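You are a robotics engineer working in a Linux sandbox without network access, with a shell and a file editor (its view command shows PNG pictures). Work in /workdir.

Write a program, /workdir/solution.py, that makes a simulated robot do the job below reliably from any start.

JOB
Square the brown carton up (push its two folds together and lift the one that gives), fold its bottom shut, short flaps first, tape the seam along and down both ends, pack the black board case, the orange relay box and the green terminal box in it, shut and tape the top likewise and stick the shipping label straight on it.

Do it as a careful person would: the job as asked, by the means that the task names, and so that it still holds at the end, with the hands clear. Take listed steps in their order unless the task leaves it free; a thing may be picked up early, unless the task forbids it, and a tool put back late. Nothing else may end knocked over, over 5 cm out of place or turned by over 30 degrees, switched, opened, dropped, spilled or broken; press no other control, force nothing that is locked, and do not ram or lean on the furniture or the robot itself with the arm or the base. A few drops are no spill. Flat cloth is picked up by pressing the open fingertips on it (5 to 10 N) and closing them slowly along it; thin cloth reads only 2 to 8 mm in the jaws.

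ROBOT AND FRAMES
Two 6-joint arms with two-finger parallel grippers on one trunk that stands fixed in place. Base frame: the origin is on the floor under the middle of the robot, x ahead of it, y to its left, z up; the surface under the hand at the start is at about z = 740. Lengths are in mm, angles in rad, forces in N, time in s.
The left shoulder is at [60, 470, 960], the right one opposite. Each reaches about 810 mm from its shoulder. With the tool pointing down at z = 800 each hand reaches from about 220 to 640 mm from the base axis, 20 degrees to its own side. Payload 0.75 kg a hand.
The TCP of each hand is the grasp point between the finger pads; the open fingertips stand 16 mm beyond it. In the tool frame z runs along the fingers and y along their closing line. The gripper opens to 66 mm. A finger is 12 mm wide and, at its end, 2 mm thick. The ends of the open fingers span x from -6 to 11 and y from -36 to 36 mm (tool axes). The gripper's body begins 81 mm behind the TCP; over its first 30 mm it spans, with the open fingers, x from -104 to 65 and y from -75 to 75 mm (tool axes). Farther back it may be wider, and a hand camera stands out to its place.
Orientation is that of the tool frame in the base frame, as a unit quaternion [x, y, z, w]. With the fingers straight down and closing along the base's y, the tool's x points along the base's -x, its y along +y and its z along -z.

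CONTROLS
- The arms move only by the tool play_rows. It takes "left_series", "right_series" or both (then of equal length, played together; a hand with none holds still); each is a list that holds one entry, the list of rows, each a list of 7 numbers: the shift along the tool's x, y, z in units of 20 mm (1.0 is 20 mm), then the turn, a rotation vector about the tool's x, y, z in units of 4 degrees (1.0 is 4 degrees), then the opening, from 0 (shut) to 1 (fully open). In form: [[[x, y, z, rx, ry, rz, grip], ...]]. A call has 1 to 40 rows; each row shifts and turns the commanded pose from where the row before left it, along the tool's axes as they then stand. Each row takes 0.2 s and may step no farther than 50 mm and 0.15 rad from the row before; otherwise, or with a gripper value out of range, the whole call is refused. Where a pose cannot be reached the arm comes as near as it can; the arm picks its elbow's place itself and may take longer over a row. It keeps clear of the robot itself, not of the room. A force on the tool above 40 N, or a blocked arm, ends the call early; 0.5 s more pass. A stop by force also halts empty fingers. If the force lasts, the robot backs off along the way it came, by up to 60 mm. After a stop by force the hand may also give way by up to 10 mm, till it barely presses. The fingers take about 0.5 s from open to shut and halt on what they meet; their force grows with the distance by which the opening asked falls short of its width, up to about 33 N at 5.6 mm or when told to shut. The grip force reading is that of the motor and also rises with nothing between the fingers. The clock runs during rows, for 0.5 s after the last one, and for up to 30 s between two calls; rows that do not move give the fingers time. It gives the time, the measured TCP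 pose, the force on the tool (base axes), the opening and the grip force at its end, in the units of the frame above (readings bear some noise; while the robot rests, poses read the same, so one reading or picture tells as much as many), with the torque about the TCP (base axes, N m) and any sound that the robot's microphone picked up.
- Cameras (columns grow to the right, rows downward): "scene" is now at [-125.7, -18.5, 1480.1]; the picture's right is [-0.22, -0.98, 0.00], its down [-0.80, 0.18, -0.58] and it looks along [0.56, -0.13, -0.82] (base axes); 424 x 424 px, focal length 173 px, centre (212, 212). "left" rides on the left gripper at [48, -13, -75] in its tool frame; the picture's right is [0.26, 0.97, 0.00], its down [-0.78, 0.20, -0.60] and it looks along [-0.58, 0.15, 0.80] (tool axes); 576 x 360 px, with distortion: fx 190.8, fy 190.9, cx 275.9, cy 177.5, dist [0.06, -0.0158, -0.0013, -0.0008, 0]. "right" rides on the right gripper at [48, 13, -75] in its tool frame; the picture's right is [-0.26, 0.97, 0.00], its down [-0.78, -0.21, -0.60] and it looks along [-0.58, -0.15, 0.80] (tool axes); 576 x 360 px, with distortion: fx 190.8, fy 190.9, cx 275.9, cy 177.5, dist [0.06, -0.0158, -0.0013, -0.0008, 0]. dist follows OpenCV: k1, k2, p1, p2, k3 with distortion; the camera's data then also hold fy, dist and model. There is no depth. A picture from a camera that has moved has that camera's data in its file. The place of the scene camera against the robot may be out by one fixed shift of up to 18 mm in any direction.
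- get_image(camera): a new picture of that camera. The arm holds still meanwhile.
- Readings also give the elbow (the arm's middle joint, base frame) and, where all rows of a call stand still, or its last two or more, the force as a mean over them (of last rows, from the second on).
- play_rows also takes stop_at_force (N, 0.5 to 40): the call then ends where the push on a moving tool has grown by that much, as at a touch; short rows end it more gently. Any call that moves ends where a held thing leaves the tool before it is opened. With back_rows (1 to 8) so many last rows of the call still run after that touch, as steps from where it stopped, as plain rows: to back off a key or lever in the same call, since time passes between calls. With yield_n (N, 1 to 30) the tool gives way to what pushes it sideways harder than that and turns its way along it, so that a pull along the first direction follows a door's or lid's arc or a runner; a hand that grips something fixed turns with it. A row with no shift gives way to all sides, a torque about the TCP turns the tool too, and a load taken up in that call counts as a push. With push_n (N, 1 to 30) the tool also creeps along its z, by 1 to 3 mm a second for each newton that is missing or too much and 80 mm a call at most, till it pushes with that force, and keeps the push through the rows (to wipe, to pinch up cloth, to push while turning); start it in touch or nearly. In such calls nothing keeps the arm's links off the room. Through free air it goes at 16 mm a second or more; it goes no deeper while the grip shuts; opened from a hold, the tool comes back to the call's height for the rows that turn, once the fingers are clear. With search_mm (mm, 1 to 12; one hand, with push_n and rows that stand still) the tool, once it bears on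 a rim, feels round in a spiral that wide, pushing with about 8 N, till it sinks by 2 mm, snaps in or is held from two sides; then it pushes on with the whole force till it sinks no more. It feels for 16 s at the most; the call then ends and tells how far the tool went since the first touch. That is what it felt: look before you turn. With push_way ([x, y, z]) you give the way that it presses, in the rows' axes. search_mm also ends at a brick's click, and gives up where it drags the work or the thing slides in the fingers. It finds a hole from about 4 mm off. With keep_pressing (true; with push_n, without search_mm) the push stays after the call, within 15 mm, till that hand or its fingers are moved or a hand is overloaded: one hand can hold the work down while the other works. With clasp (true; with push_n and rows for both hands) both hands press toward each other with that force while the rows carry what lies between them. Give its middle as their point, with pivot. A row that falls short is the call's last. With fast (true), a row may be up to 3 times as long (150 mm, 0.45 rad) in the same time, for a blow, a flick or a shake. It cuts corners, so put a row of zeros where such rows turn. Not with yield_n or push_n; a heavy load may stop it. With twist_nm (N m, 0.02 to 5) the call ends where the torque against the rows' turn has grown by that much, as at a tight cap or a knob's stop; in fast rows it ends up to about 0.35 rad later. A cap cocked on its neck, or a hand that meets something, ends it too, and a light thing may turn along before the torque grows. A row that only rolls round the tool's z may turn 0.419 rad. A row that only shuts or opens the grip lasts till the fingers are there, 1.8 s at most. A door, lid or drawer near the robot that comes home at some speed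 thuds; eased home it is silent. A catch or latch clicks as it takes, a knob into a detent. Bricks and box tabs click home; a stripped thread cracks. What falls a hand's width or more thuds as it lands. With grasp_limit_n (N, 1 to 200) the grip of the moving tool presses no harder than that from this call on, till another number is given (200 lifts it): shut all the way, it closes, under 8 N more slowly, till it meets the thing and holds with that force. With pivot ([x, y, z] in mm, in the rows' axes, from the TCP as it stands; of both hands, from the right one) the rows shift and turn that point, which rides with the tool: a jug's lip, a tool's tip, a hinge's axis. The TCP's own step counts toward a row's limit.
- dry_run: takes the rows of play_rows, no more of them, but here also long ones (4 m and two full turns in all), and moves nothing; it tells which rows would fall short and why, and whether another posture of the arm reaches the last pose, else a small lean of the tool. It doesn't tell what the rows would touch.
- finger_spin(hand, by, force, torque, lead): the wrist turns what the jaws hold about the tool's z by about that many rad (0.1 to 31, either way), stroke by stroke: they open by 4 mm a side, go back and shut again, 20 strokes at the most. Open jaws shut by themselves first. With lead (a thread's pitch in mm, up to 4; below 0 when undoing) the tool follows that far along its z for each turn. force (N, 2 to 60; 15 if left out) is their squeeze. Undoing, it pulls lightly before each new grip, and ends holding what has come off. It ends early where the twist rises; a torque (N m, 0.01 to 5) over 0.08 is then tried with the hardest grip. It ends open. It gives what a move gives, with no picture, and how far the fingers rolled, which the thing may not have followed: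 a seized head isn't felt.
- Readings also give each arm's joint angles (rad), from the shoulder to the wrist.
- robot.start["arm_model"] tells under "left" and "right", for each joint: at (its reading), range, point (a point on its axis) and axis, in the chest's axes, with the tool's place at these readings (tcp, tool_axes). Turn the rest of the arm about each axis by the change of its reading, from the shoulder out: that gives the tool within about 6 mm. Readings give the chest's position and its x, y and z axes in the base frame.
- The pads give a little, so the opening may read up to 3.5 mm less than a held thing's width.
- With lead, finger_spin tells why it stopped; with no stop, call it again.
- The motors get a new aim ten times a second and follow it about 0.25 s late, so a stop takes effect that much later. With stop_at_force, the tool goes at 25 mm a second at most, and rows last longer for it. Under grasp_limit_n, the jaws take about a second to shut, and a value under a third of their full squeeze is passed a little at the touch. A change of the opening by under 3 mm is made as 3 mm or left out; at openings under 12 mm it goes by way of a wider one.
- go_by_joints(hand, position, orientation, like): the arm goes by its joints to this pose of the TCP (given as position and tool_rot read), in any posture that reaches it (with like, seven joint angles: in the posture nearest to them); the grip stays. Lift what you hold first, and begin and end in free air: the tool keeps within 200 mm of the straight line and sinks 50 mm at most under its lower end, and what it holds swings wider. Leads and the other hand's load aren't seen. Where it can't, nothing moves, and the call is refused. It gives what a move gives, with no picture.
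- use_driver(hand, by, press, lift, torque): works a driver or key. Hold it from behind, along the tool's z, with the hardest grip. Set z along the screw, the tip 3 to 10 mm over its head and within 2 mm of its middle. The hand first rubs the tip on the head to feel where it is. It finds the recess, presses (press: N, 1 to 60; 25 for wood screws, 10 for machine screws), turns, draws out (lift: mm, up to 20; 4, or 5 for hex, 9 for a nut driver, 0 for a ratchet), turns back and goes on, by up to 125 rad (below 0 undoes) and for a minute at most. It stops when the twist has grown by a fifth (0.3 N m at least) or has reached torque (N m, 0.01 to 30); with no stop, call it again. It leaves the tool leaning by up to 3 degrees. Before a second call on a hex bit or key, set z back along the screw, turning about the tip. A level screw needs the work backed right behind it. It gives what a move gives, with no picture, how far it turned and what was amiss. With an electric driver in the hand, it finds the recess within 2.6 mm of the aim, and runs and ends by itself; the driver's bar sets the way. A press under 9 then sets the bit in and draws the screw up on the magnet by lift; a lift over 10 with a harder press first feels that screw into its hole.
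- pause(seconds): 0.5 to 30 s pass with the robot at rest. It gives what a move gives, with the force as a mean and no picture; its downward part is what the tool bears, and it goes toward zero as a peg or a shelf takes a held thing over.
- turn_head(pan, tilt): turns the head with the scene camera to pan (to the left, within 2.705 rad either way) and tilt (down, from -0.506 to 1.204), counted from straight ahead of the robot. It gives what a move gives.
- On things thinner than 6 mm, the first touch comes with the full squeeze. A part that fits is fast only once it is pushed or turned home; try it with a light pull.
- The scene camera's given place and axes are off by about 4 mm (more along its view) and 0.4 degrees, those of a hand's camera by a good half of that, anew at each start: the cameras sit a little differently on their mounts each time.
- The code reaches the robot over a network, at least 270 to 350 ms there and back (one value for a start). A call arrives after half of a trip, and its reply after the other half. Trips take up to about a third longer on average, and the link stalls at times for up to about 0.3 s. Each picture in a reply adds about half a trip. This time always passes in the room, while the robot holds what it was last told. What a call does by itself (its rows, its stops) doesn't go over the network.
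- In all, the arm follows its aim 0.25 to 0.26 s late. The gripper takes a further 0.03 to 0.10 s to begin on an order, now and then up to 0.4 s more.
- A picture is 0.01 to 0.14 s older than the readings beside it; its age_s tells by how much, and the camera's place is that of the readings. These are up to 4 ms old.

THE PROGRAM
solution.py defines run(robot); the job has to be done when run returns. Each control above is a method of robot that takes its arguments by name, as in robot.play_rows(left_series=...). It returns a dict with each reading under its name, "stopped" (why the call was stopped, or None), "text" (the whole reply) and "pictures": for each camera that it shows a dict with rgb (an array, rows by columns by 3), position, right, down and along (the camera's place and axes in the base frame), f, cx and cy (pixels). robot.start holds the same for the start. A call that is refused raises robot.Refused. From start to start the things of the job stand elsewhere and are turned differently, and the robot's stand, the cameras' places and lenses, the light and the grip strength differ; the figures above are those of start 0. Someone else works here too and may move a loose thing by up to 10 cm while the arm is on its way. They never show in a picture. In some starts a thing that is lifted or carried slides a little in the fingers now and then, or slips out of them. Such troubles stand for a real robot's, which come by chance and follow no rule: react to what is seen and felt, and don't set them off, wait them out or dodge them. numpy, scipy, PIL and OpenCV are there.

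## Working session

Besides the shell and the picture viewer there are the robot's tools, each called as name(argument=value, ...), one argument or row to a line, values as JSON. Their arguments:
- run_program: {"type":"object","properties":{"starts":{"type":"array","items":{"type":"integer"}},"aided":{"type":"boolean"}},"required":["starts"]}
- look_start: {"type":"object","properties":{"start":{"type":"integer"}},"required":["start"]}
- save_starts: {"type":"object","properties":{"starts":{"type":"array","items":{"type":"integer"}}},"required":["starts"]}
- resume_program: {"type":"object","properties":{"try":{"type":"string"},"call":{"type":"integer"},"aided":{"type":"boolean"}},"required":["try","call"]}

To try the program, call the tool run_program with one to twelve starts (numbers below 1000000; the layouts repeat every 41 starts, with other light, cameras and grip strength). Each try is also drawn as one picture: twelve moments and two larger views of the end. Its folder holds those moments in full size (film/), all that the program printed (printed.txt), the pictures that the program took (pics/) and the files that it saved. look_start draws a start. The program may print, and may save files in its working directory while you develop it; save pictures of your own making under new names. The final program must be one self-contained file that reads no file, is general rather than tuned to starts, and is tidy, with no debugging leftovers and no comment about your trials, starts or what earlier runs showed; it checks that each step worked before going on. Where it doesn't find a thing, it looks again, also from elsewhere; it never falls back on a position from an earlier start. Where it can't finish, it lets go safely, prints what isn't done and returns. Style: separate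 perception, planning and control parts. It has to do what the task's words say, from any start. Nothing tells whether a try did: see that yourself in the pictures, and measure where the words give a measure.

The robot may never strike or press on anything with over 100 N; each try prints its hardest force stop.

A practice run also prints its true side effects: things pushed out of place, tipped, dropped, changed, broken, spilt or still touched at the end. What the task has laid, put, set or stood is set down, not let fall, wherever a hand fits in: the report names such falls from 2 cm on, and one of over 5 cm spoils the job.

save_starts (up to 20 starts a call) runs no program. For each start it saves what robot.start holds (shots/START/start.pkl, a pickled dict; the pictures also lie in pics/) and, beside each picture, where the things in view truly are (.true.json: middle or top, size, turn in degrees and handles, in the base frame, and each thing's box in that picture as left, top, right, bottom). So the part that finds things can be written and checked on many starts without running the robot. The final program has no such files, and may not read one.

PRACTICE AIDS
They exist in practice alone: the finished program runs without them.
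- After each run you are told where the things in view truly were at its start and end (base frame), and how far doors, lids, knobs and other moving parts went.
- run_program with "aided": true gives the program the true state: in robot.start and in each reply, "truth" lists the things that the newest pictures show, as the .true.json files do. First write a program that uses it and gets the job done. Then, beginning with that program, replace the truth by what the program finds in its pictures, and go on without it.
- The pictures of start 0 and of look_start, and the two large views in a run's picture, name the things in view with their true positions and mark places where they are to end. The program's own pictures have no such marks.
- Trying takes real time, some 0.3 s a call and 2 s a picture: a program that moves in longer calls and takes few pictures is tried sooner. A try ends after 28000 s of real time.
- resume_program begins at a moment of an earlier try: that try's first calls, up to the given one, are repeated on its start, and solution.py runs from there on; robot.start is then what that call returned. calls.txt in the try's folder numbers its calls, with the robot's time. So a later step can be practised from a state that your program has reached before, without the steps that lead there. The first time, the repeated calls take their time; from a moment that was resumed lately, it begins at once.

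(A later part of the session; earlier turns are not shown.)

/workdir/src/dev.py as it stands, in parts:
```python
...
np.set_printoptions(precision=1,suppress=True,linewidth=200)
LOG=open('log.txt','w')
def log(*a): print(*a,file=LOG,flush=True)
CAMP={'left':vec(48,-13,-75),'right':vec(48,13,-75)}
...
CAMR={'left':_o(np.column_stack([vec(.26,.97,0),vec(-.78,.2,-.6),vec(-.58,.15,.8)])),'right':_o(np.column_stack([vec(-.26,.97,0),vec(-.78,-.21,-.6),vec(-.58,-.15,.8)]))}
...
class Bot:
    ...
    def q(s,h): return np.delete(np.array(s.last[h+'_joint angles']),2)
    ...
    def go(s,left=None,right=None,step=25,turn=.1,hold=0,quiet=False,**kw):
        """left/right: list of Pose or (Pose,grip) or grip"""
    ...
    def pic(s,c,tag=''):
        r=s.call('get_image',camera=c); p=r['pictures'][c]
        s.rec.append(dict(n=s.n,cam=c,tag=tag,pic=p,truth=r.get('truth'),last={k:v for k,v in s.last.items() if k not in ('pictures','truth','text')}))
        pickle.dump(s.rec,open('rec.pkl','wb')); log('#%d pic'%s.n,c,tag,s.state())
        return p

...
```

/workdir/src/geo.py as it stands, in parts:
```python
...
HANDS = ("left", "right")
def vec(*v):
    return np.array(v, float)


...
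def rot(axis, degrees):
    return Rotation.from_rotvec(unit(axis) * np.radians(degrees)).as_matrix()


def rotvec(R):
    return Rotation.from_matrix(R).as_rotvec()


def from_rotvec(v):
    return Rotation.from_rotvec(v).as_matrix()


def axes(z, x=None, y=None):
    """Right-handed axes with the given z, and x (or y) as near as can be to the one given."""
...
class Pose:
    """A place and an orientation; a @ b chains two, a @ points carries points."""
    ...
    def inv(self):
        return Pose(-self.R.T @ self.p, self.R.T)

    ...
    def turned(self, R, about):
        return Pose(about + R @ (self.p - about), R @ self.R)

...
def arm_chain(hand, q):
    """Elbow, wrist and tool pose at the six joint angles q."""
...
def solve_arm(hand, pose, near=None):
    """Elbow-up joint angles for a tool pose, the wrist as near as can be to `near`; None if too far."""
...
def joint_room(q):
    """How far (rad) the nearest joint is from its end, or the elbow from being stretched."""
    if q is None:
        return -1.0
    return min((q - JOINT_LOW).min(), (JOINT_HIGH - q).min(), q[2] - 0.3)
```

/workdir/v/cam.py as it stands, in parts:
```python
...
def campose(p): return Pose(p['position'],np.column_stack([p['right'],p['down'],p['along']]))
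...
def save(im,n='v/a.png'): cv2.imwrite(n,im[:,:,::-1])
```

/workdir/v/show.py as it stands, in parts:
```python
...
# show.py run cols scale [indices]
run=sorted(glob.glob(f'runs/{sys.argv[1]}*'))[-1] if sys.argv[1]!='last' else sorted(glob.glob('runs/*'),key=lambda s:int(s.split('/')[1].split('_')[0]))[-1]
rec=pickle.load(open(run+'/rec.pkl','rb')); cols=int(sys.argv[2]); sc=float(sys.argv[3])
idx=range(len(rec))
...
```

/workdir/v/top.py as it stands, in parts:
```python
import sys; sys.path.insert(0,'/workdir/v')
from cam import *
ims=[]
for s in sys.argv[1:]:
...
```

run_program(
  starts=[34],
  aided=true,
)

```text
start 34: the program ran to its end; ended at 52 s after 30 calls; force stops 4, the hardest at 44 N; side effects: none; picture: runs/015_start34/film.png
truly, at the start (base frame, mm): brown carton middle [329.0, -143.0, 742.0], turned -85.0 degrees; black board case middle [471.0, 205.0, 753.0], turned 152.0 degrees; brown carton inside top [287.0, -147.0, 818.0], turned -85.0 degrees; orange relay box middle [323.0, 215.0, 757.0], turned -132.0 degrees; green terminal box middle [419.0, 95.0, 755.0], turned -76.0 degrees; shipping label middle [595.0, 108.0, 815.0], turned -95.0 degrees; brown carton left wall middle [326.0, -108.0, 748.0], turned to 2.0 degrees (shut 90.0, open 0.0); brown carton left top flap middle [408.0, -101.0, 748.0], turned to 0.0 degrees (shut 90.0, open 0.0); brown carton left bottom flap middle [244.0, -115.0, 748.0], turned to 0.0 degrees (shut 90.0, open 0.0); brown carton front top flap middle [415.0, -136.0, 742.0], turned to 0.0 degrees (shut 90.0, open 0.0); brown carton front bottom flap middle [243.0, -151.0, 742.0], turned to 0.0 degrees (shut 90.0, open 0.0); brown carton back wall middle [342.0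, -293.0, 751.0], turned to 178.0 degrees (shut 90.0, open 0.0); label feeder middle [620.0, 105.0, 777.0], turned -95.0 degrees; brown carton back top flap middle [428.0, -285.0, 751.0], turned to 0.0 degrees (shut 90.0, open 0.0); brown carton back bottom flap middle [256.0, -300.0, 751.0], turned to 0.0 degrees (shut 90.0, open 0.0)
truly, at the end (base frame, mm): brown carton middle [328.0, -221.0, 742.0], turned -83.0 degrees; black board case middle [471.0, 205.0, 753.0], turned 152.0 degrees; brown carton inside top [286.0, -226.0, 818.0], turned -83.0 degrees; orange relay box middle [323.0, 215.0, 757.0], turned -132.0 degrees; green terminal box middle [419.0, 95.0, 755.0], turned -76.0 degrees; shipping label middle [595.0, 108.0, 815.0], turned -95.0 degrees; brown carton back wall middle [347.0, -369.0, 751.0], turned to 178.0 degrees (shut 90.0, open 0.0); brown carton left wall middle [323.0, -186.0, 748.0], turned to 2.0 degrees (shut 90.0, open 0.0); brown carton left top flap middle [405.0, -175.0, 748.0], turned to 0.1 degrees (shut 90.0, open 0.0); brown carton back bottom flap middle [262.0, -381.0, 751.0], turned to 0.1 degrees (shut 90.0, open 0.0); brown carton left bottom flap middle [241.0, -197.0, 748.0], turned to 0.0 degrees (shut 90.0, open 0.0); brown carton back top flap middle [433.0, -358.0, 751.0], turned to 0.1 degrees (shut 90.0, open 0.0); brown carton front top flap middle [413.0, -210.0, 742.0], turned to 0.0 degrees (shut 90.0, open 0.0); brown carton front bottom flap middle [242.0, -232.0, 742.0], turned to 0.0 degrees (shut 90.0, open 0.0); blue tape gun middle [490.0, -509.0, 769.0], turned -13.0 degrees; label feeder middle [620.0, 105.0, 777.0], turned -95.0 degrees
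truly, parts that move: brown carton left wall turns from 90 (shut) to 0 (open) degrees: 2 at the start, 2 to 3 on the way, 2 at the end; brown carton left top flap turns from 90 (shut) to 0 (open) degrees: 0 at the start, 0 to 0.1 on the way, 0.1 at the end; brown carton left bottom flap turns from 90 (shut) to 0 (open) degrees: 0 at the start, 0 to 0 on the way, 0 at the end; brown carton front top flap turns from 90 (shut) to 0 (open) degrees: 0 at the start, 0 to 0.1 on the way, 0 at the end; brown carton front bottom flap turns from 90 (shut) to 0 (open) degrees: 0 at the start, 0 to 0 on the way, 0 at the end; brown carton back wall turns from 90 (shut) to 0 (open) degrees: 178 at the start, 177 to 178 on the way, 178 at the end; brown carton back top flap turns from 90 (shut) to 0 (open) degrees: 0 at the start, 0 to 0.1 on the way, 0.1 at the end; brown carton back bottom flap turns from 90 (shut) to 0 (open) degrees: 0 at the start, 0 to 0.1 on the way, 0.1 at the end
```

```bash
cd /workdir; ./lg; python3 v/show.py last 4 0.66
```

```text
19:33:38
runs/015_start34
#1 pic scene   LW=2.0 |carton [329, -143, 742] y-85 t0
#4 L(321 -13 762) e(1 4 7)1 F(-10 20 17) R(356 -388 776) e(3 3 3)1 F(2 -1 4)  LW=2.0 |carton [329, -143, 743] y-85 t1 |gun [490, -509, 769] y-13 t0 
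#5 pic right   LW=2.0
#6 L(324 -18 763) e(4 9 7)1 F(3 -4 -0) R(358 -387 775) e(7 -8 0)1 F(4 -1 -1)  LW=2.0 |carton [329, -142, 744] y-84 t1 stopped in row 5 (left hand): the force on the tool passed its limit a
#7 L(324 -18 762) e(3 17 7)2 F(4 -3 5) R(358 -386 774) e(8 -20 -2)2 F(4 -1 -1)  LW=2.0 |carton [329, -141, 744] y-85 t1 stopped in row 6 (left hand): the force on the tool passed its limit a
#8 L(324 -19 762) e(3 18 7)2 F(-0 0 4) R(360 -385 791) e(10 -26 -15)3 F(2 -2 4)  LW=2.8 |carton [330, -142, 748] y-84 t2 stopped in row 6 (left hand): the force on the tool passed its limit a
#9 pic scene   LW=2.8
#10 pic right   LW=2.8
#11 L(325 -20 762) e(3 23 5)3 F(4 -4 4) R(355 -386 803) e(5 -21 -24)3 F(-3 -0 4)  LW=3.0 |carton [328, -143, 751] y-85 t4 stopped in row 5 (left hand): the force on the tool passed its limit a
#12 L(325 -49 763) e(2 3 4)1 F(-5 9 6) R(347 -362 836) e(-3 -1 -8)1 F(1 -0 -8)  LW=2.0 |carton [329, -173, 742] y-85 t0 
#13 L(326 -57 763) e(2 2 3)1 F(-5 10 6) R(347 -356 850) e(-3 -1 -8)1 F(-0 -0 -7)  LW=2.0 |carton [329, -182, 742] y-85 t0 
#14 L(325 -76 768) e(-0 -3 7)1 F(1 -1 4) R(345 -339 867) e(-3 -1 -9)1 F(1 -0 -8)  LW=2.0 |carton [327, -202, 745] y-83 t2 
#15 pic scene   LW=2.0 |carton [327, -202, 745] y-83 t1
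#16 pic right   LW=2.0 |carton [327, -202, 744] y-83 t1
#17 L(326 -90 768) e(0 -4 8)1 F(1 -1 4) R(344 -328 883) e(-4 -1 -7)1 F(1 0 -7)  LW=2.0 |carton [327, -219, 744] y-82 t1 
#18 L(328 -95 768) e(2 -4 9)1 F(2 -1 3) R(343 -313 885) e(-3 -2 -6)1 F(0 -1 -4)  LW=2.0 |carton [328, -221, 742] y-83 t0 
#19 L(325 -80 762) e(0 -4 -1)1 F(6 -11 -4) R(342 -293 888) e(-2 -1 -2)0 F(-6 -2 2)  LW=2.0 
#20 pic scene   LW=2.0
#21 pic right   LW=2.0
#22 L(321 -48 762) e(-1 -2 -8)1 F(5 -10 -8) R(342 -274 882) e(-1 -2 -4)0 F(-6 -3 2)  LW=2.0 
#23 L(320 -17 770) e(-0 -0 -8)1 F(6 -9 -8) R(339 -258 873) e(-2 -3 -4)0 F(-6 -3 1)  LW=2.0 
#24 L(318 -3 775) e(-1 -1 -7)1 F(6 -8 -8) R(338 -247 865) e(-1 -3 -3)0 F(-6 -4 3)  LW=2.0 
#25 pic scene   LW=2.0
#26 pic right   LW=2.0
#27 R(349 -321 888) e(2 1 -5)0 F(8 2 -4)  LW=2.0 
#28 L(315 17 805) e(-2 -1 -6)1 F(4 -8 -9) R(350 -391 952) e(-3 0 -9)1 F(2 1 -6)  LW=2.0 
#29 pic scene   LW=2.0
 LW=2.0 [[0.13, 0.99, 0.0], [-0.99, 0.13, -0.0], [-0.0, 0.0, 1.0]] ['black board case', 'blue tape gun', 'brown carton', 'brown carton back bottom flap', 'brown carton back top flap', 'brown carton back wall', 'brown carton front bottom flap', 'brown carton front top flap', 'brown carton inside', 'brown carton left bottom flap', 'brown carton left top flap', 'brown carton left wall', 'green terminal box', 'label feeder', 'orange relay box', 'shipping label']
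runs/015_start34 11
```

View /workdir/v/a.png

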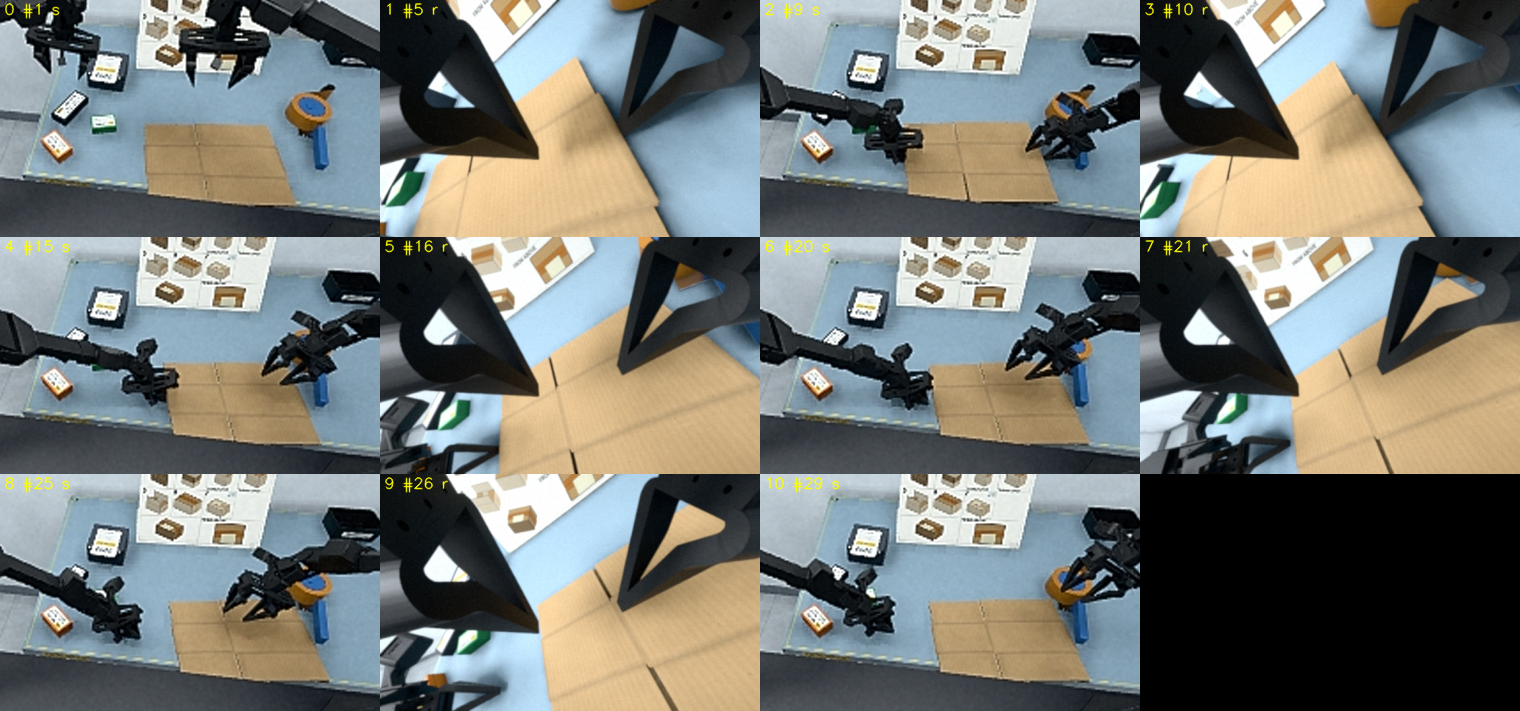

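```bash
cd /workdir; cat >> src/dev.py <<'E'
def qpath(h,q0,q1):
    n=max(1,int(np.ceil(np.abs(q1-q0).max()/.1))); return [arm_chain(h,q0+(q1-q0)*k/n)[2] for k in range(1,n+1)]
HULL=np.array([(x,y,z) for x,y,z in [(2,36,16),(2,-36,16),(20,75,-81),(-20,75,-81),(20,-75,-81),(-20,-75,-81),(68,0,-72),(-104,25,-90),(-104,-25,-90),(-104,0,-150),(0,0,-200)]],float)
def travel(b,h,pose,near=None,**kw):
    q0=solve_arm(h,b.cmd[h],b.q(h)); q1=solve_arm(h,pose,near)
    return b.go(**{h:qpath(h,q0,q1)},step=45,turn=.14,**kw)
E
cat > exp/cal.py <<'E'
def run(robot):
    b=Bot(robot); b.pic('scene'); rng=np.random.default_rng(1)
    t=b.T['brown carton']; C=Pose([*t['centre'][:2],745],rot(Z,t['yaw']))
    edge=[C@vec(s,v,0) for s in (-110,-20,75,170,260) for v in (-123,123)]+[C@vec(s,v,0) for s in (-110,260) for v in (-50,50)]
    park={h:arm_chain(h,vec(-.3,-.6,1.7,0,1.5,0))[2] for h in HANDS}
    travel(b,'right',park['right'],quiet=True)
    for h in HANDS:
        n=0; tries=0
        while n<45 and tries<200000:
            tries+=1
            p=vec(rng.uniform(230,520),C.p[1]+rng.uniform(-300,250),rng.uniform(800,1020))
            az=rng.uniform(0,360); z=rot(Z,az)@rot(Y,rng.uniform(0,90))@-Z
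            P=Pose(p,axes(z,x=rng.normal(size=3))); q=solve_arm(h,P)
            if q is None or q[4]<.25 or joint_room(q)<.15 or abs(q[3])>2.4: continue
            q0=solve_arm(h,b.cmd[h],b.q(h))
            if np.abs(q-q0).max()>1.6: continue
            c=(P@Pose(CAMP[h],CAMR[h])).inv()@np.array(edge); uv=c[:,:2]/c[:,2:]
            if ((c[:,2]>0)&(abs(uv[:,0])<.9)&(abs(uv[:,1])<.75)).sum()<9: continue
            pts=np.vstack([a@HULL for a in qpath(h,q0,q)])
            if pts[:,2].min()<790 or (pts[:,0].max()>560) or pts[(pts[:,0]<230)|(pts[:,1]>0)|(pts[:,1]<-400),2].min(initial=1e3)<880: continue
            travel(b,h,P,near=q,hold=1); b.pic(h); n+=1
        travel(b,h,Pose([330,0,1050],axes(-Z,x=-X)),quiet=True); travel(b,h,park[h],quiet=True)
        if h=='left': travel(b,'right',Pose([330,-200,1050],axes(-Z,x=-X)),quiet=True)
E
sed -i "s/        pickle.dump(s.rec,open('rec.pkl','wb')); log/        pickle.dump(s.rec[-1],RECF); RECF.flush(); log/; s/^LOG=open('log.txt','w')/LOG=open('log.txt','w'); RECF=open('recs.pkl','wb')/" src/dev.py
cat >> v/cam.py <<'E'
import glob
def load(run):
    d=sorted(glob.glob('/workdir/runs/*'),key=lambda s:int(s.split('/')[-1].split('_')[0]))[-1] if run=='last' else sorted(glob.glob(f'/workdir/runs/{run}*'))[-1]
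    out=[]
    try: return pickle.load(open(d+'/rec.pkl','rb'))
    except FileNotFoundError: f=open(d+'/recs.pkl','rb')
    try:
        while 1: out.append(pickle.load(f))
    except EOFError: return out
E
python3 - <<'E'
s=open('/workdir/v/show.py').read()
a=s.index("run=sorted"); b=s.index("cols=int")
s=s[:a]+"sys.path.insert(0,'/workdir/v')\nfrom cam import load\nrun=sys.argv[1]; rec=load(run); "+s[b:]
open('/workdir/v/show.py','w').write(s)
E
./mk exp/cal.py
```

```text
19:34:39
```

run_program(
  starts=[34,17],
  aided=true,
)

```text
start 34: the program crashed; ended at 200 s after 92 calls; force stops 0; side effects: none; picture: runs/016_start34/film.png
truly, at the start (base frame, mm): brown carton middle [329.0, -143.0, 742.0], turned -85.0 degrees; black board case middle [471.0, 205.0, 753.0], turned 152.0 degrees; brown carton inside top [287.0, -147.0, 818.0], turned -85.0 degrees; orange relay box middle [323.0, 215.0, 757.0], turned -132.0 degrees; green terminal box middle [419.0, 95.0, 755.0], turned -76.0 degrees; shipping label middle [595.0, 108.0, 815.0], turned -95.0 degrees; brown carton left wall middle [326.0, -108.0, 748.0], turned to 2.0 degrees (shut 90.0, open 0.0); brown carton left top flap middle [408.0, -101.0, 748.0], turned to 0.0 degrees (shut 90.0, open 0.0); brown carton left bottom flap middle [244.0, -115.0, 748.0], turned to 0.0 degrees (shut 90.0, open 0.0); brown carton front top flap middle [415.0, -136.0, 742.0], turned to 0.0 degrees (shut 90.0, open 0.0); brown carton front bottom flap middle [243.0, -151.0, 742.0], turned to 0.0 degrees (shut 90.0, open 0.0); brown carton back wall middle [342.0, -293.0, 751.0], turned to 178.0 degrees (shut 90.0, open 0.0); label feeder middle [620.0, 105.0, 777.0], turned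 -95.0 degrees; brown carton back top flap middle [428.0, -285.0, 751.0], turned to 0.0 degrees (shut 90.0, open 0.0); brown carton back bottom flap middle [256.0, -300.0, 751.0], turned to 0.0 degrees (shut 90.0, open 0.0)
truly, at the end (base frame, mm): brown carton middle [329.0, -143.0, 742.0], turned -85.0 degrees; black board case middle [471.0, 205.0, 753.0], turned 152.0 degrees; brown carton inside top [287.0, -147.0, 818.0], turned -85.0 degrees; orange relay box middle [323.0, 215.0, 757.0], turned -132.0 degrees; green terminal box middle [419.0, 95.0, 755.0], turned -76.0 degrees; brown carton left bottom flap middle [244.0, -115.0, 748.0], turned to 0.0 degrees (shut 90.0, open 0.0); brown carton left wall middle [326.0, -108.0, 748.0], turned to 2.0 degrees (shut 90.0, open 0.0); brown carton front bottom flap middle [243.0, -151.0, 742.0], turned to 0.0 degrees (shut 90.0, open 0.0); brown carton left top flap middle [408.0, -101.0, 748.0], turned to 0.0 degrees (shut 90.0, open 0.0); brown carton back bottom flap middle [256.0, -300.0, 751.0], turned to 0.0 degrees (shut 90.0, open 0.0); brown carton back wall middle [342.0, -293.0, 751.0], turned to 178.0 degrees (shut 90.0, open 0.0); brown carton back top flap middle [428.0, -285.0, 751.0], turned to 0.0 degrees (shut 90.0, open 0.0); label feeder middle [620.0, 105.0, 777.0], turned -95.0 degrees
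truly, parts that move: brown carton left wall turns from 90 (shut) to 0 (open) degrees: 2 at the start, 2 to 2 on the way, 2 at the end; brown carton left top flap turns from 90 (shut) to 0 (open) degrees: 0 at the start, 0 to 0 on the way, 0 at the end; brown carton left bottom flap turns from 90 (shut) to 0 (open) degrees: 0 at the start, 0 to 0 on the way, 0 at the end; brown carton front top flap turns from 90 (shut) to 0 (open) degrees: 0 at the start, 0 to 0 on the way, 0 at the end; brown carton front bottom flap turns from 90 (shut) to 0 (open) degrees: 0 at the start, 0 to 0 on the way, 0 at the end; brown carton back wall turns from 90 (shut) to 0 (open) degrees: 178 at the start, 178 to 178 on the way, 178 at the end; brown carton back top flap turns from 90 (shut) to 0 (open) degrees: 0 at the start, 0 to 0 on the way, 0 at the end; brown carton back bottom flap turns from 90 (shut) to 0 (open) degrees: 0 at the start, 0 to 0 on the way, 0 at the end
Traceback (most recent call last):
  File "solution.py", line 291, in run
    def run(robot): _run(Replay(robot))
                    ~~~~^^^^^^^^^^^^^^^
  File "solution.py", line 287, in run
    travel(b,h,Pose([330,0,1050],axes(-Z,x=-X)),quiet=True); travel(b,h,park[h],quiet=True)
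    ~~~~~~^^^^^^^^^^^^^^^^^^^^^^^^^^^^^^^^^^^^^^^^^^^^^^^^^
  File "solution.py", line 265, in travel
    return b.go(**{h:qpath(h,q0,q1)},step=45,turn=.14,**kw)
                     ~~~~~^^^^^^^^^
  File "solution.py", line 261, in qpath
    n=max(1,int(np.ceil(np.abs(q1-q0).max()/.1))); return [arm_chain(h,q0+(q1-q0)*k/n)[2] for k in range(1,n+1)]
                               ~~^~~
TypeError: unsupported operand type(s) for -: 'NoneType' and 'float'

start 17: the program crashed; ended at 190 s after 92 calls; force stops 0; side effects: none; picture: runs/016_start17/film.png
truly, at the start (base frame, mm): brown carton middle [425.0, -135.0, 742.0], turned -90.0 degrees; black board case middle [479.0, 236.0, 753.0], turned 173.0 degrees; brown carton inside top [383.0, -135.0, 818.0], turned -90.0 degrees; orange relay box middle [367.0, 69.0, 757.0], turned 174.0 degrees; green terminal box middle [341.0, 196.0, 755.0], turned 75.0 degrees; shipping label middle [535.0, 110.0, 815.0], turned -90.0 degrees; brown carton back bottom flap middle [339.0, -285.0, 751.0], turned to 0.0 degrees (shut 90.0, open 0.0); brown carton front bottom flap middle [339.0, -135.0, 742.0], turned to 0.0 degrees (shut 90.0, open 0.0); brown carton back wall middle [425.0, -285.0, 751.0], turned to 178.0 degrees (shut 90.0, open 0.0); brown carton left bottom flap middle [343.0, -100.0, 748.0], turned to 0.0 degrees (shut 90.0, open 0.0); brown carton left wall middle [425.0, -100.0, 748.0], turned to 2.0 degrees (shut 90.0, open 0.0); brown carton back top flap middle [511.0, -285.0, 751.0], turned to 0.0 degrees (shut 90.0, open 0.0); brown carton front top flap middle [511.0, -135.0, 742.0], turned to 0.0 degrees (shut 90.0, open 0.0); brown carton left top flap middle [507.0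, -100.0, 748.0], turned to 0.0 degrees (shut 90.0, open 0.0); label feeder middle [561.0, 110.0, 777.0], turned -90.0 degrees; blue tape gun middle [449.0, -533.0, 769.0], turned 5.0 degrees
truly, at the end (base frame, mm): brown carton middle [425.0, -135.0, 742.0], turned -90.0 degrees; black board case middle [479.0, 236.0, 753.0], turned 173.0 degrees; brown carton inside top [383.0, -135.0, 818.0], turned -90.0 degrees; orange relay box middle [367.0, 69.0, 757.0], turned 174.0 degrees; green terminal box middle [341.0, 196.0, 755.0], turned 75.0 degrees; shipping label middle [535.0, 110.0, 815.0], turned -90.0 degrees; label feeder middle [561.0, 110.0, 777.0], turned -90.0 degrees; brown carton left wall middle [425.0, -100.0, 748.0], turned to 2.0 degrees (shut 90.0, open 0.0); brown carton left top flap middle [507.0, -100.0, 748.0], turned to 0.0 degrees (shut 90.0, open 0.0); brown carton left bottom flap middle [343.0, -100.0, 748.0], turned to 0.0 degrees (shut 90.0, open 0.0); brown carton front top flap middle [511.0, -135.0, 742.0], turned to 0.0 degrees (shut 90.0, open 0.0); brown carton front bottom flap middle [339.0, -135.0, 742.0], turned to 0.0 degrees (shut 90.0, open 0.0); brown carton back wall middle [425.0, -285.0, 751.0], turned to 178.0 degrees (shut 90.0, open 0.0); brown carton back top flap middle [511.0, -285.0, 751.0], turned to 0.0 degrees (shut 90.0, open 0.0); brown carton back bottom flap middle [339.0, -285.0, 751.0], turned to 0.0 degrees (shut 90.0, open 0.0); carton leaflet middle [774.0, -210.0, 873.0], turned -90.0 degrees
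truly, parts that move: brown carton back bottom flap turns from 90 (shut) to 0 (open) degrees: 0 at the start, 0 to 0 on the way, 0 at the end; brown carton front bottom flap turns from 90 (shut) to 0 (open) degrees: 0 at the start, 0 to 0 on the way, 0 at the end; brown carton back wall turns from 90 (shut) to 0 (open) degrees: 178 at the start, 178 to 178 on the way, 178 at the end; brown carton left bottom flap turns from 90 (shut) to 0 (open) degrees: 0 at the start, 0 to 0 on the way, 0 at the end; brown carton left wall turns from 90 (shut) to 0 (open) degrees: 2 at the start, 2 to 2 on the way, 2 at the end; brown carton back top flap turns from 90 (shut) to 0 (open) degrees: 0 at the start, 0 to 0 on the way, 0 at the end; brown carton front top flap turns from 90 (shut) to 0 (open) degrees: 0 at the start, 0 to 0 on the way, 0 at the end; brown carton left top flap turns from 90 (shut) to 0 (open) degrees: 0 at the start, 0 to 0 on the way, 0 at the end
Traceback (most recent call last):
  File "solution.py", line 291, in run
    def run(robot): _run(Replay(robot))
                    ~~~~^^^^^^^^^^^^^^^
  File "solution.py", line 287, in run
    travel(b,h,Pose([330,0,1050],axes(-Z,x=-X)),quiet=True); travel(b,h,park[h],quiet=True)
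    ~~~~~~^^^^^^^^^^^^^^^^^^^^^^^^^^^^^^^^^^^^^^^^^^^^^^^^^
  File "solution.py", line 265, in travel
    return b.go(**{h:qpath(h,q0,q1)},step=45,turn=.14,**kw)
                     ~~~~~^^^^^^^^^
  File "solution.py", line 261, in qpath
    n=max(1,int(np.ceil(np.abs(q1-q0).max()/.1))); return [arm_chain(h,q0+(q1-q0)*k/n)[2] for k in range(1,n+1)]
                               ~~^~~
TypeError: unsupported operand type(s) for -: 'NoneType' and 'float'
```

```bash
cd /workdir; ./lg | grep -v pic | head -20; ls runs | tail -3; python3 v/show.py 016_start34 4 0.66 1:7 50:56
```

```text
19:37:12
runs/016_start34
#3 L(260 15 920) e(4 -0 6)1 F(0 -1 4)  LW=2.0 
#5 L(262 16 1012) e(-0 2 1)1 F(-8 17 -6)  LW=2.0 
#7 L(284 49 990) e(1 -0 -7)1 F(9 -10 1)  LW=2.0 
#9 L(392 27 950) e(-2 1 -0)0 F(-6 7 -2)  LW=2.0 
#11 L(352 -108 846) e(0 1 -4)1 F(-9 17 0)  LW=2.0 |gun [490, -509, 769] y-13 t0 
#13 L(461 -16 848) e(-0 0 -15)1 F(11 -12 -4)  LW=2.0 
#15 L(335 -108 979) e(2 -0 -14)2 F(5 -13 -2)  LW=2.0 
#17 L(301 -92 919) e(2 -1 5)1 F(0 -2 4)  LW=2.0 
#19 L(280 -24 966) e(1 -0 -0)1 F(-7 15 -5)  LW=2.0 
#21 L(446 101 1000) e(4 -1 -15)2 F(2 -2 -5)  LW=2.0 
#23 L(308 97 962) e(2 0 -7)1 F(11 -14 2)  LW=2.0 
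#25 L(245 52 912) e(-0 -1 -5)1 F(7 -7 -5)  LW=2.0 
#27 L(271 77 970) e(-1 2 -10)2 F(1 0 -6)  LW=2.0 
#29 L(375 55 982) e(0 1 2)0 F(-12 17 -6)  LW=2.0 
#31 L(355 -81 994) e(0 -1 -15)2 F(3 -21 -2)  LW=2.0 
#33 L(274 -52 838) e(0 1 0)1 F(-9 21 -0)  LW=2.0 
#35 L(304 9 931) e(1 -1 -10)1 F(6 -16 1)  LW=2.0 
#37 L(346 -16 884) e(1 0 1)0 F(-10 17 -3)  LW=2.0 
015_start34
016_start17
016_start34
016_start34 46
```

View /workdir/v/a.png

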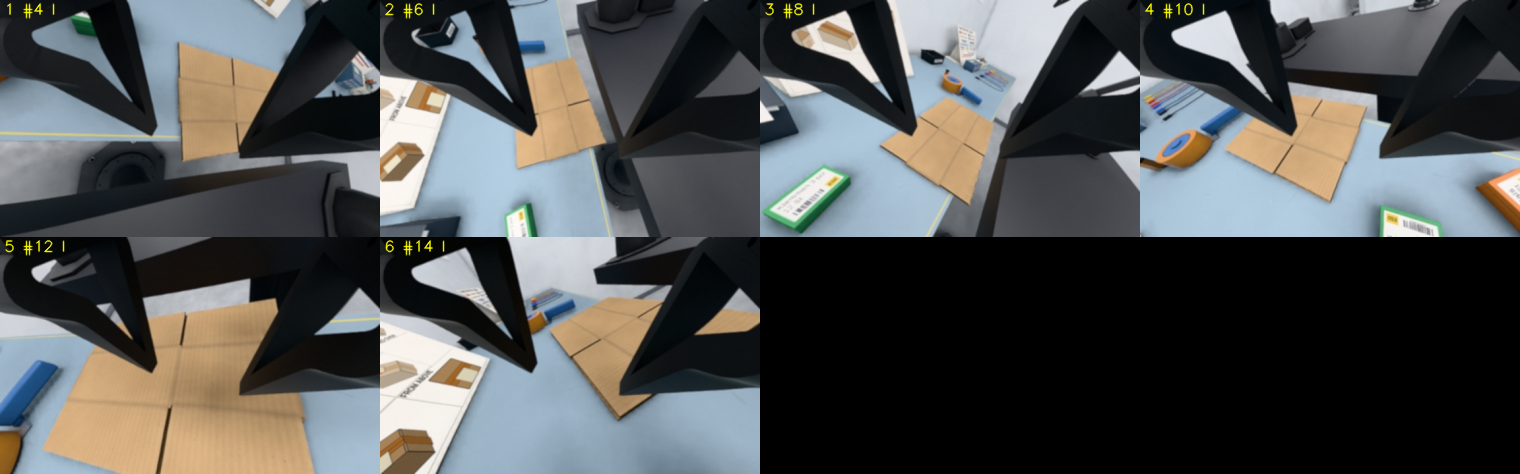

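```bash
cd /workdir; cat > v/fit0.py <<'E'
import sys; sys.path.insert(0,'/workdir/v')
from cam import *
from scipy.optimize import least_squares
from scipy.ndimage import map_coordinates
import itertools
def project(p,C,P):
    c=(P-C.p)@C.R; z=np.maximum(c[...,2],1e-3); x,y=c[...,0]/z,c[...,1]/z
    k1,k2,p1,p2,k3=p.get('dist',np.zeros(5)); r2=np.minimum(x*x+y*y,4.2); g=1+r2*(k1+r2*(k2+r2*k3))
    return np.stack([p['cx']+p['f']*(x*g+2*p1*x*y+p2*(r2+2*x*x)),p['cy']+p.get('fy',p['f'])*(y*g+p1*(r2+2*y*y)+2*p2*x*y)],-1)
def hits(blocks,eye,pts,limit):
    """is the ray from eye through pts blocked before limit (1 = at the point)?"""
    out=np.zeros(len(pts),bool)
    for P,h in blocks:
        o=P.inv()@eye; d=(pts-eye)@P.R; d=np.where(abs(d)<1e-9,1e-9,d)
        t0,t1=(-h-o)/d,(h-o)/d; lo=np.minimum(t0,t1).max(1); hi=np.maximum(t0,t1).min(1)
        out|=(lo<hi)&(lo<limit)&(hi>0)
    return out
def outline(blocks,eye,step=6):
    pts=[];tan=[];outw=[]
    for P,h in blocks:
        o=P.inv()@eye
        for a in range(3):
            b,c=(a+1)%3,(a+2)%3
            if h[a]<4: continue
            for sb,sc in itertools.product((-1,1),(-1,1)):
                if (sb*o[b]>h[b])==(sc*o[c]>h[c]): continue
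                n=max(1,int(2*h[a]/step)); q=np.zeros((n,3)); q[:,a]=(np.arange(n)+.5)/n*2*h[a]-h[a]; q[:,b]=sb*h[b]; q[:,c]=sc*h[c]
                w=np.cross(np.eye(3)[a],q-o); w*=np.sign(w[:,b]*sb+w[:,c]*sc)[:,None]/np.linalg.norm(w,axis=1)[:,None]
                pts.append(P@q); tan.append(np.tile(P.R[:,a],(n,1))); outw.append(w@P.R.T)
    pts,tan,outw=map(np.vstack,(pts,tan,outw))
    r=np.linalg.norm(pts-eye,axis=1)[:,None]
    keep=~hits(blocks,eye,pts+outw*.3,1e9)&~hits(blocks,eye,pts+outw*r*.02,1e9)
    return pts[keep],tan[keep],outw[keep]
def flat_blocks(C):
    t=3.2; B=[]
    def panel(F,w,short):
        B.append((F,vec(w/2,48-3.5*short,t/2)))
        for s in (-1,1): B.append((F@Pose([0,s*(86-3.5*short),0]),vec(w/2-3,38,t/2)))
    panel(C@Pose([0,0,1.6]),220,0); panel(C@Pose([185,0,4.2],rot(Y,-2)),150,1)
    panel(C@Pose([-35,0,7.6],rot(Y,-2)),150,1); panel(C@Pose([150,0,10.3]),220,0)
    return B
def channels(rgb):
    im=cv2.GaussianBlur(rgb.astype(np.float32),(0,0),.7); s=im.sum(2)
    return (im[...,0]-im[...,2]),s/3
def measure(p,C,pts,tan,outw,ch,reach):
    warm,val=ch; uv=project(p,C,pts); t=project(p,C,pts+tan*.5)-uv; n=np.stack([-t[:,1],t[:,0]],1); n/=np.linalg.norm(n,axis=1)[:,None]+1e-9
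    n*=np.sign(((project(p,C,pts+outw*.5)-uv)*n).sum(1))[:,None]
    k=np.arange(-reach-3,reach+3.01,.5); S=uv[:,None]+n[:,None]*k[None,:,None]
    f=lambda im:map_coordinates(im,[S[...,1],S[...,0]],order=1,cval=np.nan)
    w=f(warm); v=f(val); g=w[:,:-4]-w[:,4:]; g=np.nan_to_num(g,nan=-1); g[:,:4]=-1; g[:,-4:]=-1
    i=g.argmax(1); I=np.arange(len(i)); a,b,c=g[I,i-1],g[I,i],g[I,np.minimum(i+1,g.shape[1]-1)]
    off=k[i+2]+.25*(a-c)/np.minimum(a-2*b+c,-1e-6)
    inside=w[I,np.maximum(i-3,0)]; j=np.minimum(i+7,w.shape[1]-1)
    ok=(b>15)&(a>0)&(c>0)&(inside>20)&(w[I,j]<0)&(v[I,j]>70)&(((pts-C.p)@C.R[:,2])>20)
    return uv+n*off[:,None],n,ok
def move(C,x,about): return Pose(C.p+x[:3],C.R).turned(from_rotvec(x[3:]/200),about)
def fit_cam(p,blocks,C0):
    ch=channels(p['rgb']); C=C0
    for reach in (24,16,10,6,4,3):
        pts,tan,outw=outline(blocks,C.p); m,n,ok=measure(p,C,pts,tan,outw,ch,reach)
        if ok.sum()<30: return None
        def res(x):
            D=move(C0,x,C0.p); return np.r_[((project(p,D,pts[ok])-m[ok])*n[ok]).sum(1),x*.02]
        x0=np.r_[C.p-C0.p,rotvec(C.R@C0.R.T)*200] if reach<24 else np.zeros(6)
        s=least_squares(res,x0,loss='cauchy',f_scale=reach/6); C=move(C0,s.x,C0.p); C=Pose(C0.p+s.x[:3],C.R) if 0 else C
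    r=s.fun[:-6]; return C,pts[ok],m[ok],n[ok],r,s.jac
if __name__=='__main__':
    rec=load(sys.argv[1]); T={t['name']:t for t in rec[0]['truth']}['brown carton']; Cc=Pose([*T['centre'][:2],740],rot(Z,T['yaw'])); B=flat_blocks(Cc)
    out=[];ims=[]
    for r in rec[1:]:
        p=r['pic']; C0=campose(p); C0.R=Rotation.from_matrix(C0.R).as_matrix(); f=fit_cam(p,B,C0)
        if f is None: continue
        C,pts,m,n,res,J=f; h=r['cam']; tool=Pose(r['last'][h+'_position'],Rotation.from_quat(r['last'][h+'_tool_rot']).as_matrix())
        true=C@C0.inv()@tool; sd=np.sqrt(np.diag(np.linalg.inv(J.T@J)))*.5
        q=np.delete(r['last'][h+'_joint angles'],2)
        print(r['n'],h[0],'n',len(res),'med %.2f'%np.median(abs(res)),'dp',true.p-tool.p,'dr',np.degrees(rotvec(true.R@tool.R.T)),'sd %.1f'%sd.max(),'q',q)
        out.append(dict(h=h,q=q,tool=tool,C0=C0,C=C,pts=pts,m=m,n=n,p={k:v for k,v in p.items() if k!='rgb'},res=res,last=r['last']))
        im=cv2.resize(p['rgb'],None,fx=2,fy=2,interpolation=cv2.INTER_CUBIC)
        for u in project(p,C,outline(B,C.p)[0]): cv2.circle(im,tuple((u*2+.5).astype(int).tolist()),1,(255,0,0),-1)
        for u in project(p,C0,outline(B,C0.p)[0]): cv2.circle(im,tuple((u*2+.5).astype(int).tolist()),1,(0,0,255),-1)
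        ims.append(im[60:660,200:1000])
    pickle.dump(out,open('/workdir/v/cal_%s.pkl'%sys.argv[1],'wb'))
    save(np.vstack([np.hstack(ims[4:6]),np.hstack(ims[6:8])]))
E
python3 v/fit0.py 016_start34
```

```text
4 l n 124 med 0.10 dp [ -7.8  -1.9 -19.1] dr [ 1.5 -5.6 -6.4] sd 3.3 q [0.9 0.5 1.6 0.9 1.2 0.2]
6 l n 152 med 0.12 dp [ 1.6 -7.6 -7.1] dr [ 2.  -4.9 -4.1] sd 2.2 q [ 1.2  0.6  0.8 -0.1  1.8 -0.8]
8 l n 183 med 0.14 dp [ -3.1  -5.4 -15. ] dr [ 2.5 -6.2 -5.4] sd 1.6 q [ 0.9  0.3  1.6  0.5  1.1 -0.5]
10 l n 176 med 0.18 dp [ -1.7  -6.1 -10.1] dr [ 3.4 -5.6 -5.7] sd 1.6 q [ 0.9  0.6  1.2  0.2  1.2 -2. ]
12 l n 105 med 0.11 dp [-3.7 -8.4 -9.4] dr [ 2.7 -6.1 -5.5] sd 0.6 q [ 1.1  1.   0.7 -0.   1.1 -2. ]
14 l n 152 med 0.22 dp [-5.6 -9.5 -9.2] dr [ 3.8 -6.  -6.2] sd 0.9 q [ 0.8  0.8  1.1  0.2  0.8 -1.3]
16 l n 131 med 0.07 dp [-10.7 -16.5  -5.7] dr [ 3.4 -7.1 -5.6] sd 1.4 q [ 1.2  0.5  1.4 -0.4  0.4 -2.5]
18 l n 172 med 0.11 dp [-10.1 -17.3  -1.9] dr [ 3.  -6.4 -6.5] sd 1.6 q [ 1.3  0.6  1.4 -0.8  0.6 -1.2]
20 l n 160 med 0.12 dp [ 1.5 -7.8 -8.2] dr [ 2.  -5.1 -4.5] sd 1.9 q [ 1.2  0.7  0.8  0.   1.7 -1. ]
22 l n 184 med 0.14 dp [ 1.4 -5.6 -9. ] dr [ 3.6 -4.2 -3.9] sd 1.6 q [ 0.7  0.7  0.6  0.1  1.8 -1.2]
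24 l n 153 med 0.15 dp [  0.1  -1.7 -11.7] dr [ 2.1 -4.5 -5.4] sd 1.3 q [ 0.9  0.5  1.2  0.2  1.7 -1.3]
26 l n 137 med 0.15 dp [-23.2  -7.1 -16.8] dr [ 1.8 -6.2 -6.5] sd 0.9 q [ 0.8  0.3  2.1  1.6  1.  -1.6]
28 l n 193 med 0.15 dp [ -7.   -6.8 -12.8] dr [ 2.8 -6.5 -6. ] sd 1.3 q [ 0.9  0.1  1.9  0.7  0.8 -1. ]
30 l n 144 med 0.13 dp [ 1.3 -6.  -9.3] dr [ 2.6 -4.1 -3.7] sd 1.9 q [ 0.9  0.9  0.5 -0.1  2.  -0.6]
32 l n 108 med 0.05 dp [ -3.  -12.3   1. ] dr [ 2.9 -5.4 -4.9] sd 11.3 q [ 1.4  0.8  1.  -1.2  1.2 -1.2]
34 l n 145 med 0.09 dp [ 2.2 -8.4 -8.4] dr [ 2.1 -5.  -5.3] sd 0.8 q [ 1.2  1.   0.6 -0.   1.6  0.3]
36 l n 145 med 0.11 dp [  3.2 -10.   -2.9] dr [ 2.8 -5.3 -5.9] sd 1.3 q [ 1.2  0.6  1.2 -0.3  1.4  0. ]
38 l n 123 med 0.15 dp [-0.2 -7.  -8.4] dr [ 2.7 -5.2 -5.2] sd 0.8 q [ 1.   0.8  0.8  0.   1.4 -0.8]
40 l n 148 med 0.07 dp [ -0.3 -14.3   2.8] dr [ 4.  -5.3 -4.3] sd 1.5 q [ 1.2  0.7  0.8 -0.7  1.4 -1.1]
42 l n 160 med 0.09 dp [ 1.1 -7.8 -5.7] dr [ 2.7 -5.8 -5.8] sd 1.8 q [ 1.1  0.3  1.5 -0.1  1.2 -0.9]
44 l n 168 med 0.15 dp [  0.6  -7.4 -10.4] dr [ 1.7 -5.4 -4.3] sd 1.5 q [ 1.1  0.6  0.9  0.1  1.7 -0.5]
46 l n 146 med 0.18 dp [ -6.8 -12.3  -6.4] dr [ 4.5 -6.2 -6.1] sd 1.5 q [ 0.8  0.5  1.5  0.1  0.5 -1.4]
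48 l n 166 med 0.11 dp [ 1.4 -9.  -7.5] dr [ 2.  -5.9 -5.6] sd 0.9 q [ 1.2  0.6  1.1 -0.   1.3 -0. ]
50 l n 160 med 0.16 dp [ -1.1  -3.4 -12. ] dr [ 1.9 -4.7 -5.4] sd 1.0 q [ 1.   0.7  1.   0.2  1.7 -1.2]
52 l n 179 med 0.11 dp [ 2.2 -8.6 -4.4] dr [ 2.9 -4.8 -5.2] sd 0.9 q [ 1.1  0.8  0.9 -0.2  1.6 -0.7]
54 l n 184 med 0.12 dp [ 4.5 -6.3 -7.4] dr [ 2.7 -4.9 -6.2] sd 1.4 q [ 1.   0.3  1.5 -0.1  1.3 -0.5]
56 l n 126 med 0.11 dp [  1.8 -18.6  -5.6] dr [ 4.7 -4.3 -6. ] sd 11.2 q [ 1.1  0.7  1.1 -0.6  0.8 -1.5]
58 l n 182 med 0.18 dp [ -4.3  -5.9 -12.6] dr [ 3.3 -5.8 -6.2] sd 0.9 q [ 0.8  0.4  1.5  0.4  0.9 -2.4]
60 l n 200 med 0.16 dp [ 1.1 -5.7 -6.8] dr [ 3.9 -4.3 -3.7] sd 1.5 q [ 0.8  0.8  0.6 -0.   1.7 -1.4]
62 l n 167 med 0.16 dp [-16.2  -2.  -20.1] dr [ 1.8 -5.6 -6.3] sd 1.7 q [ 0.7  0.4  1.8  1.2  1.2 -0.2]
64 l n 159 med 0.13 dp [ -7.9 -10.8 -19.4] dr [ 3.4 -6.7 -4.9] sd 1.2 q [0.8 0.7 1.1 0.9 1.  1. ]
66 l n 111 med 0.06 dp [-22.2 -13.3 -22.4] dr [ 2.5 -7.3 -4.4] sd 1.1 q [0.9 0.8 1.2 1.6 1.  0.4]
68 l n 145 med 0.08 dp [ -0.3  -8.7 -11.5] dr [ 1.6 -5.4 -4.2] sd 1.5 q [ 1.2  0.8  0.7  0.2  1.7 -0.9]
70 l n 120 med 0.07 dp [ -4.   -8.4 -13.8] dr [ 3.2 -6.5 -4.4] sd 1.2 q [ 0.8  0.9  0.7  0.4  1.3 -0.3]
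72 l n 168 med 0.18 dp [ -4.9  -5.  -16.3] dr [ 3.4 -5.3 -6.1] sd 1.6 q [ 0.7  0.5  1.4  0.5  1.  -1.5]
74 l n 150 med 0.06 dp [ -5.  -13.7  -4.9] dr [ 3.5 -6.6 -5.8] sd 0.9 q [ 1.2  0.5  1.3 -0.3  0.7 -2.6]
76 l n 172 med 0.11 dp [-0.4 -7.1 -9.7] dr [ 2.7 -6.2 -5.5] sd 2.0 q [ 1.   0.2  1.5  0.1  1.1 -1.7]
78 l n 143 med 0.07 dp [ -5.8 -13.2  -4. ] dr [ 3.2 -6.8 -6.2] sd 1.6 q [ 1.1 -0.   2.  -0.1  0.4 -0.4]
80 l n 185 med 0.14 dp [ -0.2 -13.4   1.7] dr [ 2.6 -5.2 -5.3] sd 1.3 q [ 1.4  0.6  1.1 -0.6  1.4 -1.4]
82 l n 167 med 0.15 dp [ 2.1 -6.8 -8.6] dr [ 2.  -5.3 -5.4] sd 1.9 q [ 1.1  0.6  1.1  0.   1.5 -0.8]
84 l n 164 med 0.12 dp [ 3.  -7.6 -6.1] dr [ 3.  -5.2 -6.2] sd 1.1 q [ 1.1  0.3  1.5 -0.1  1.1 -1.9]
86 l n 150 med 0.16 dp [ -2.6  -6.1 -12.8] dr [ 4.2 -5.5 -5.1] sd 1.4 q [ 0.6  0.5  1.2  0.4  1.1 -1.1]
88 l n 137 med 0.10 dp [-14.2 -11.5 -12.6] dr [ 2.4 -6.8 -6.5] sd 0.7 q [ 1.   0.5  1.7  1.   0.5 -1.2]
90 l n 130 med 0.08 dp [ 5.6 -8.2 -5.1] dr [ 2.3 -5.2 -6.4] sd 1.3 q [ 1.2  0.3  1.5 -0.1  1.3  0.2]
92 l n 114 med 0.08 dp [ -7.9  -6.4 -20.9] dr [ 2.2 -6.5 -5.4] sd 3.2 q [0.9 0.4 1.5 0.9 1.  1.6]
```

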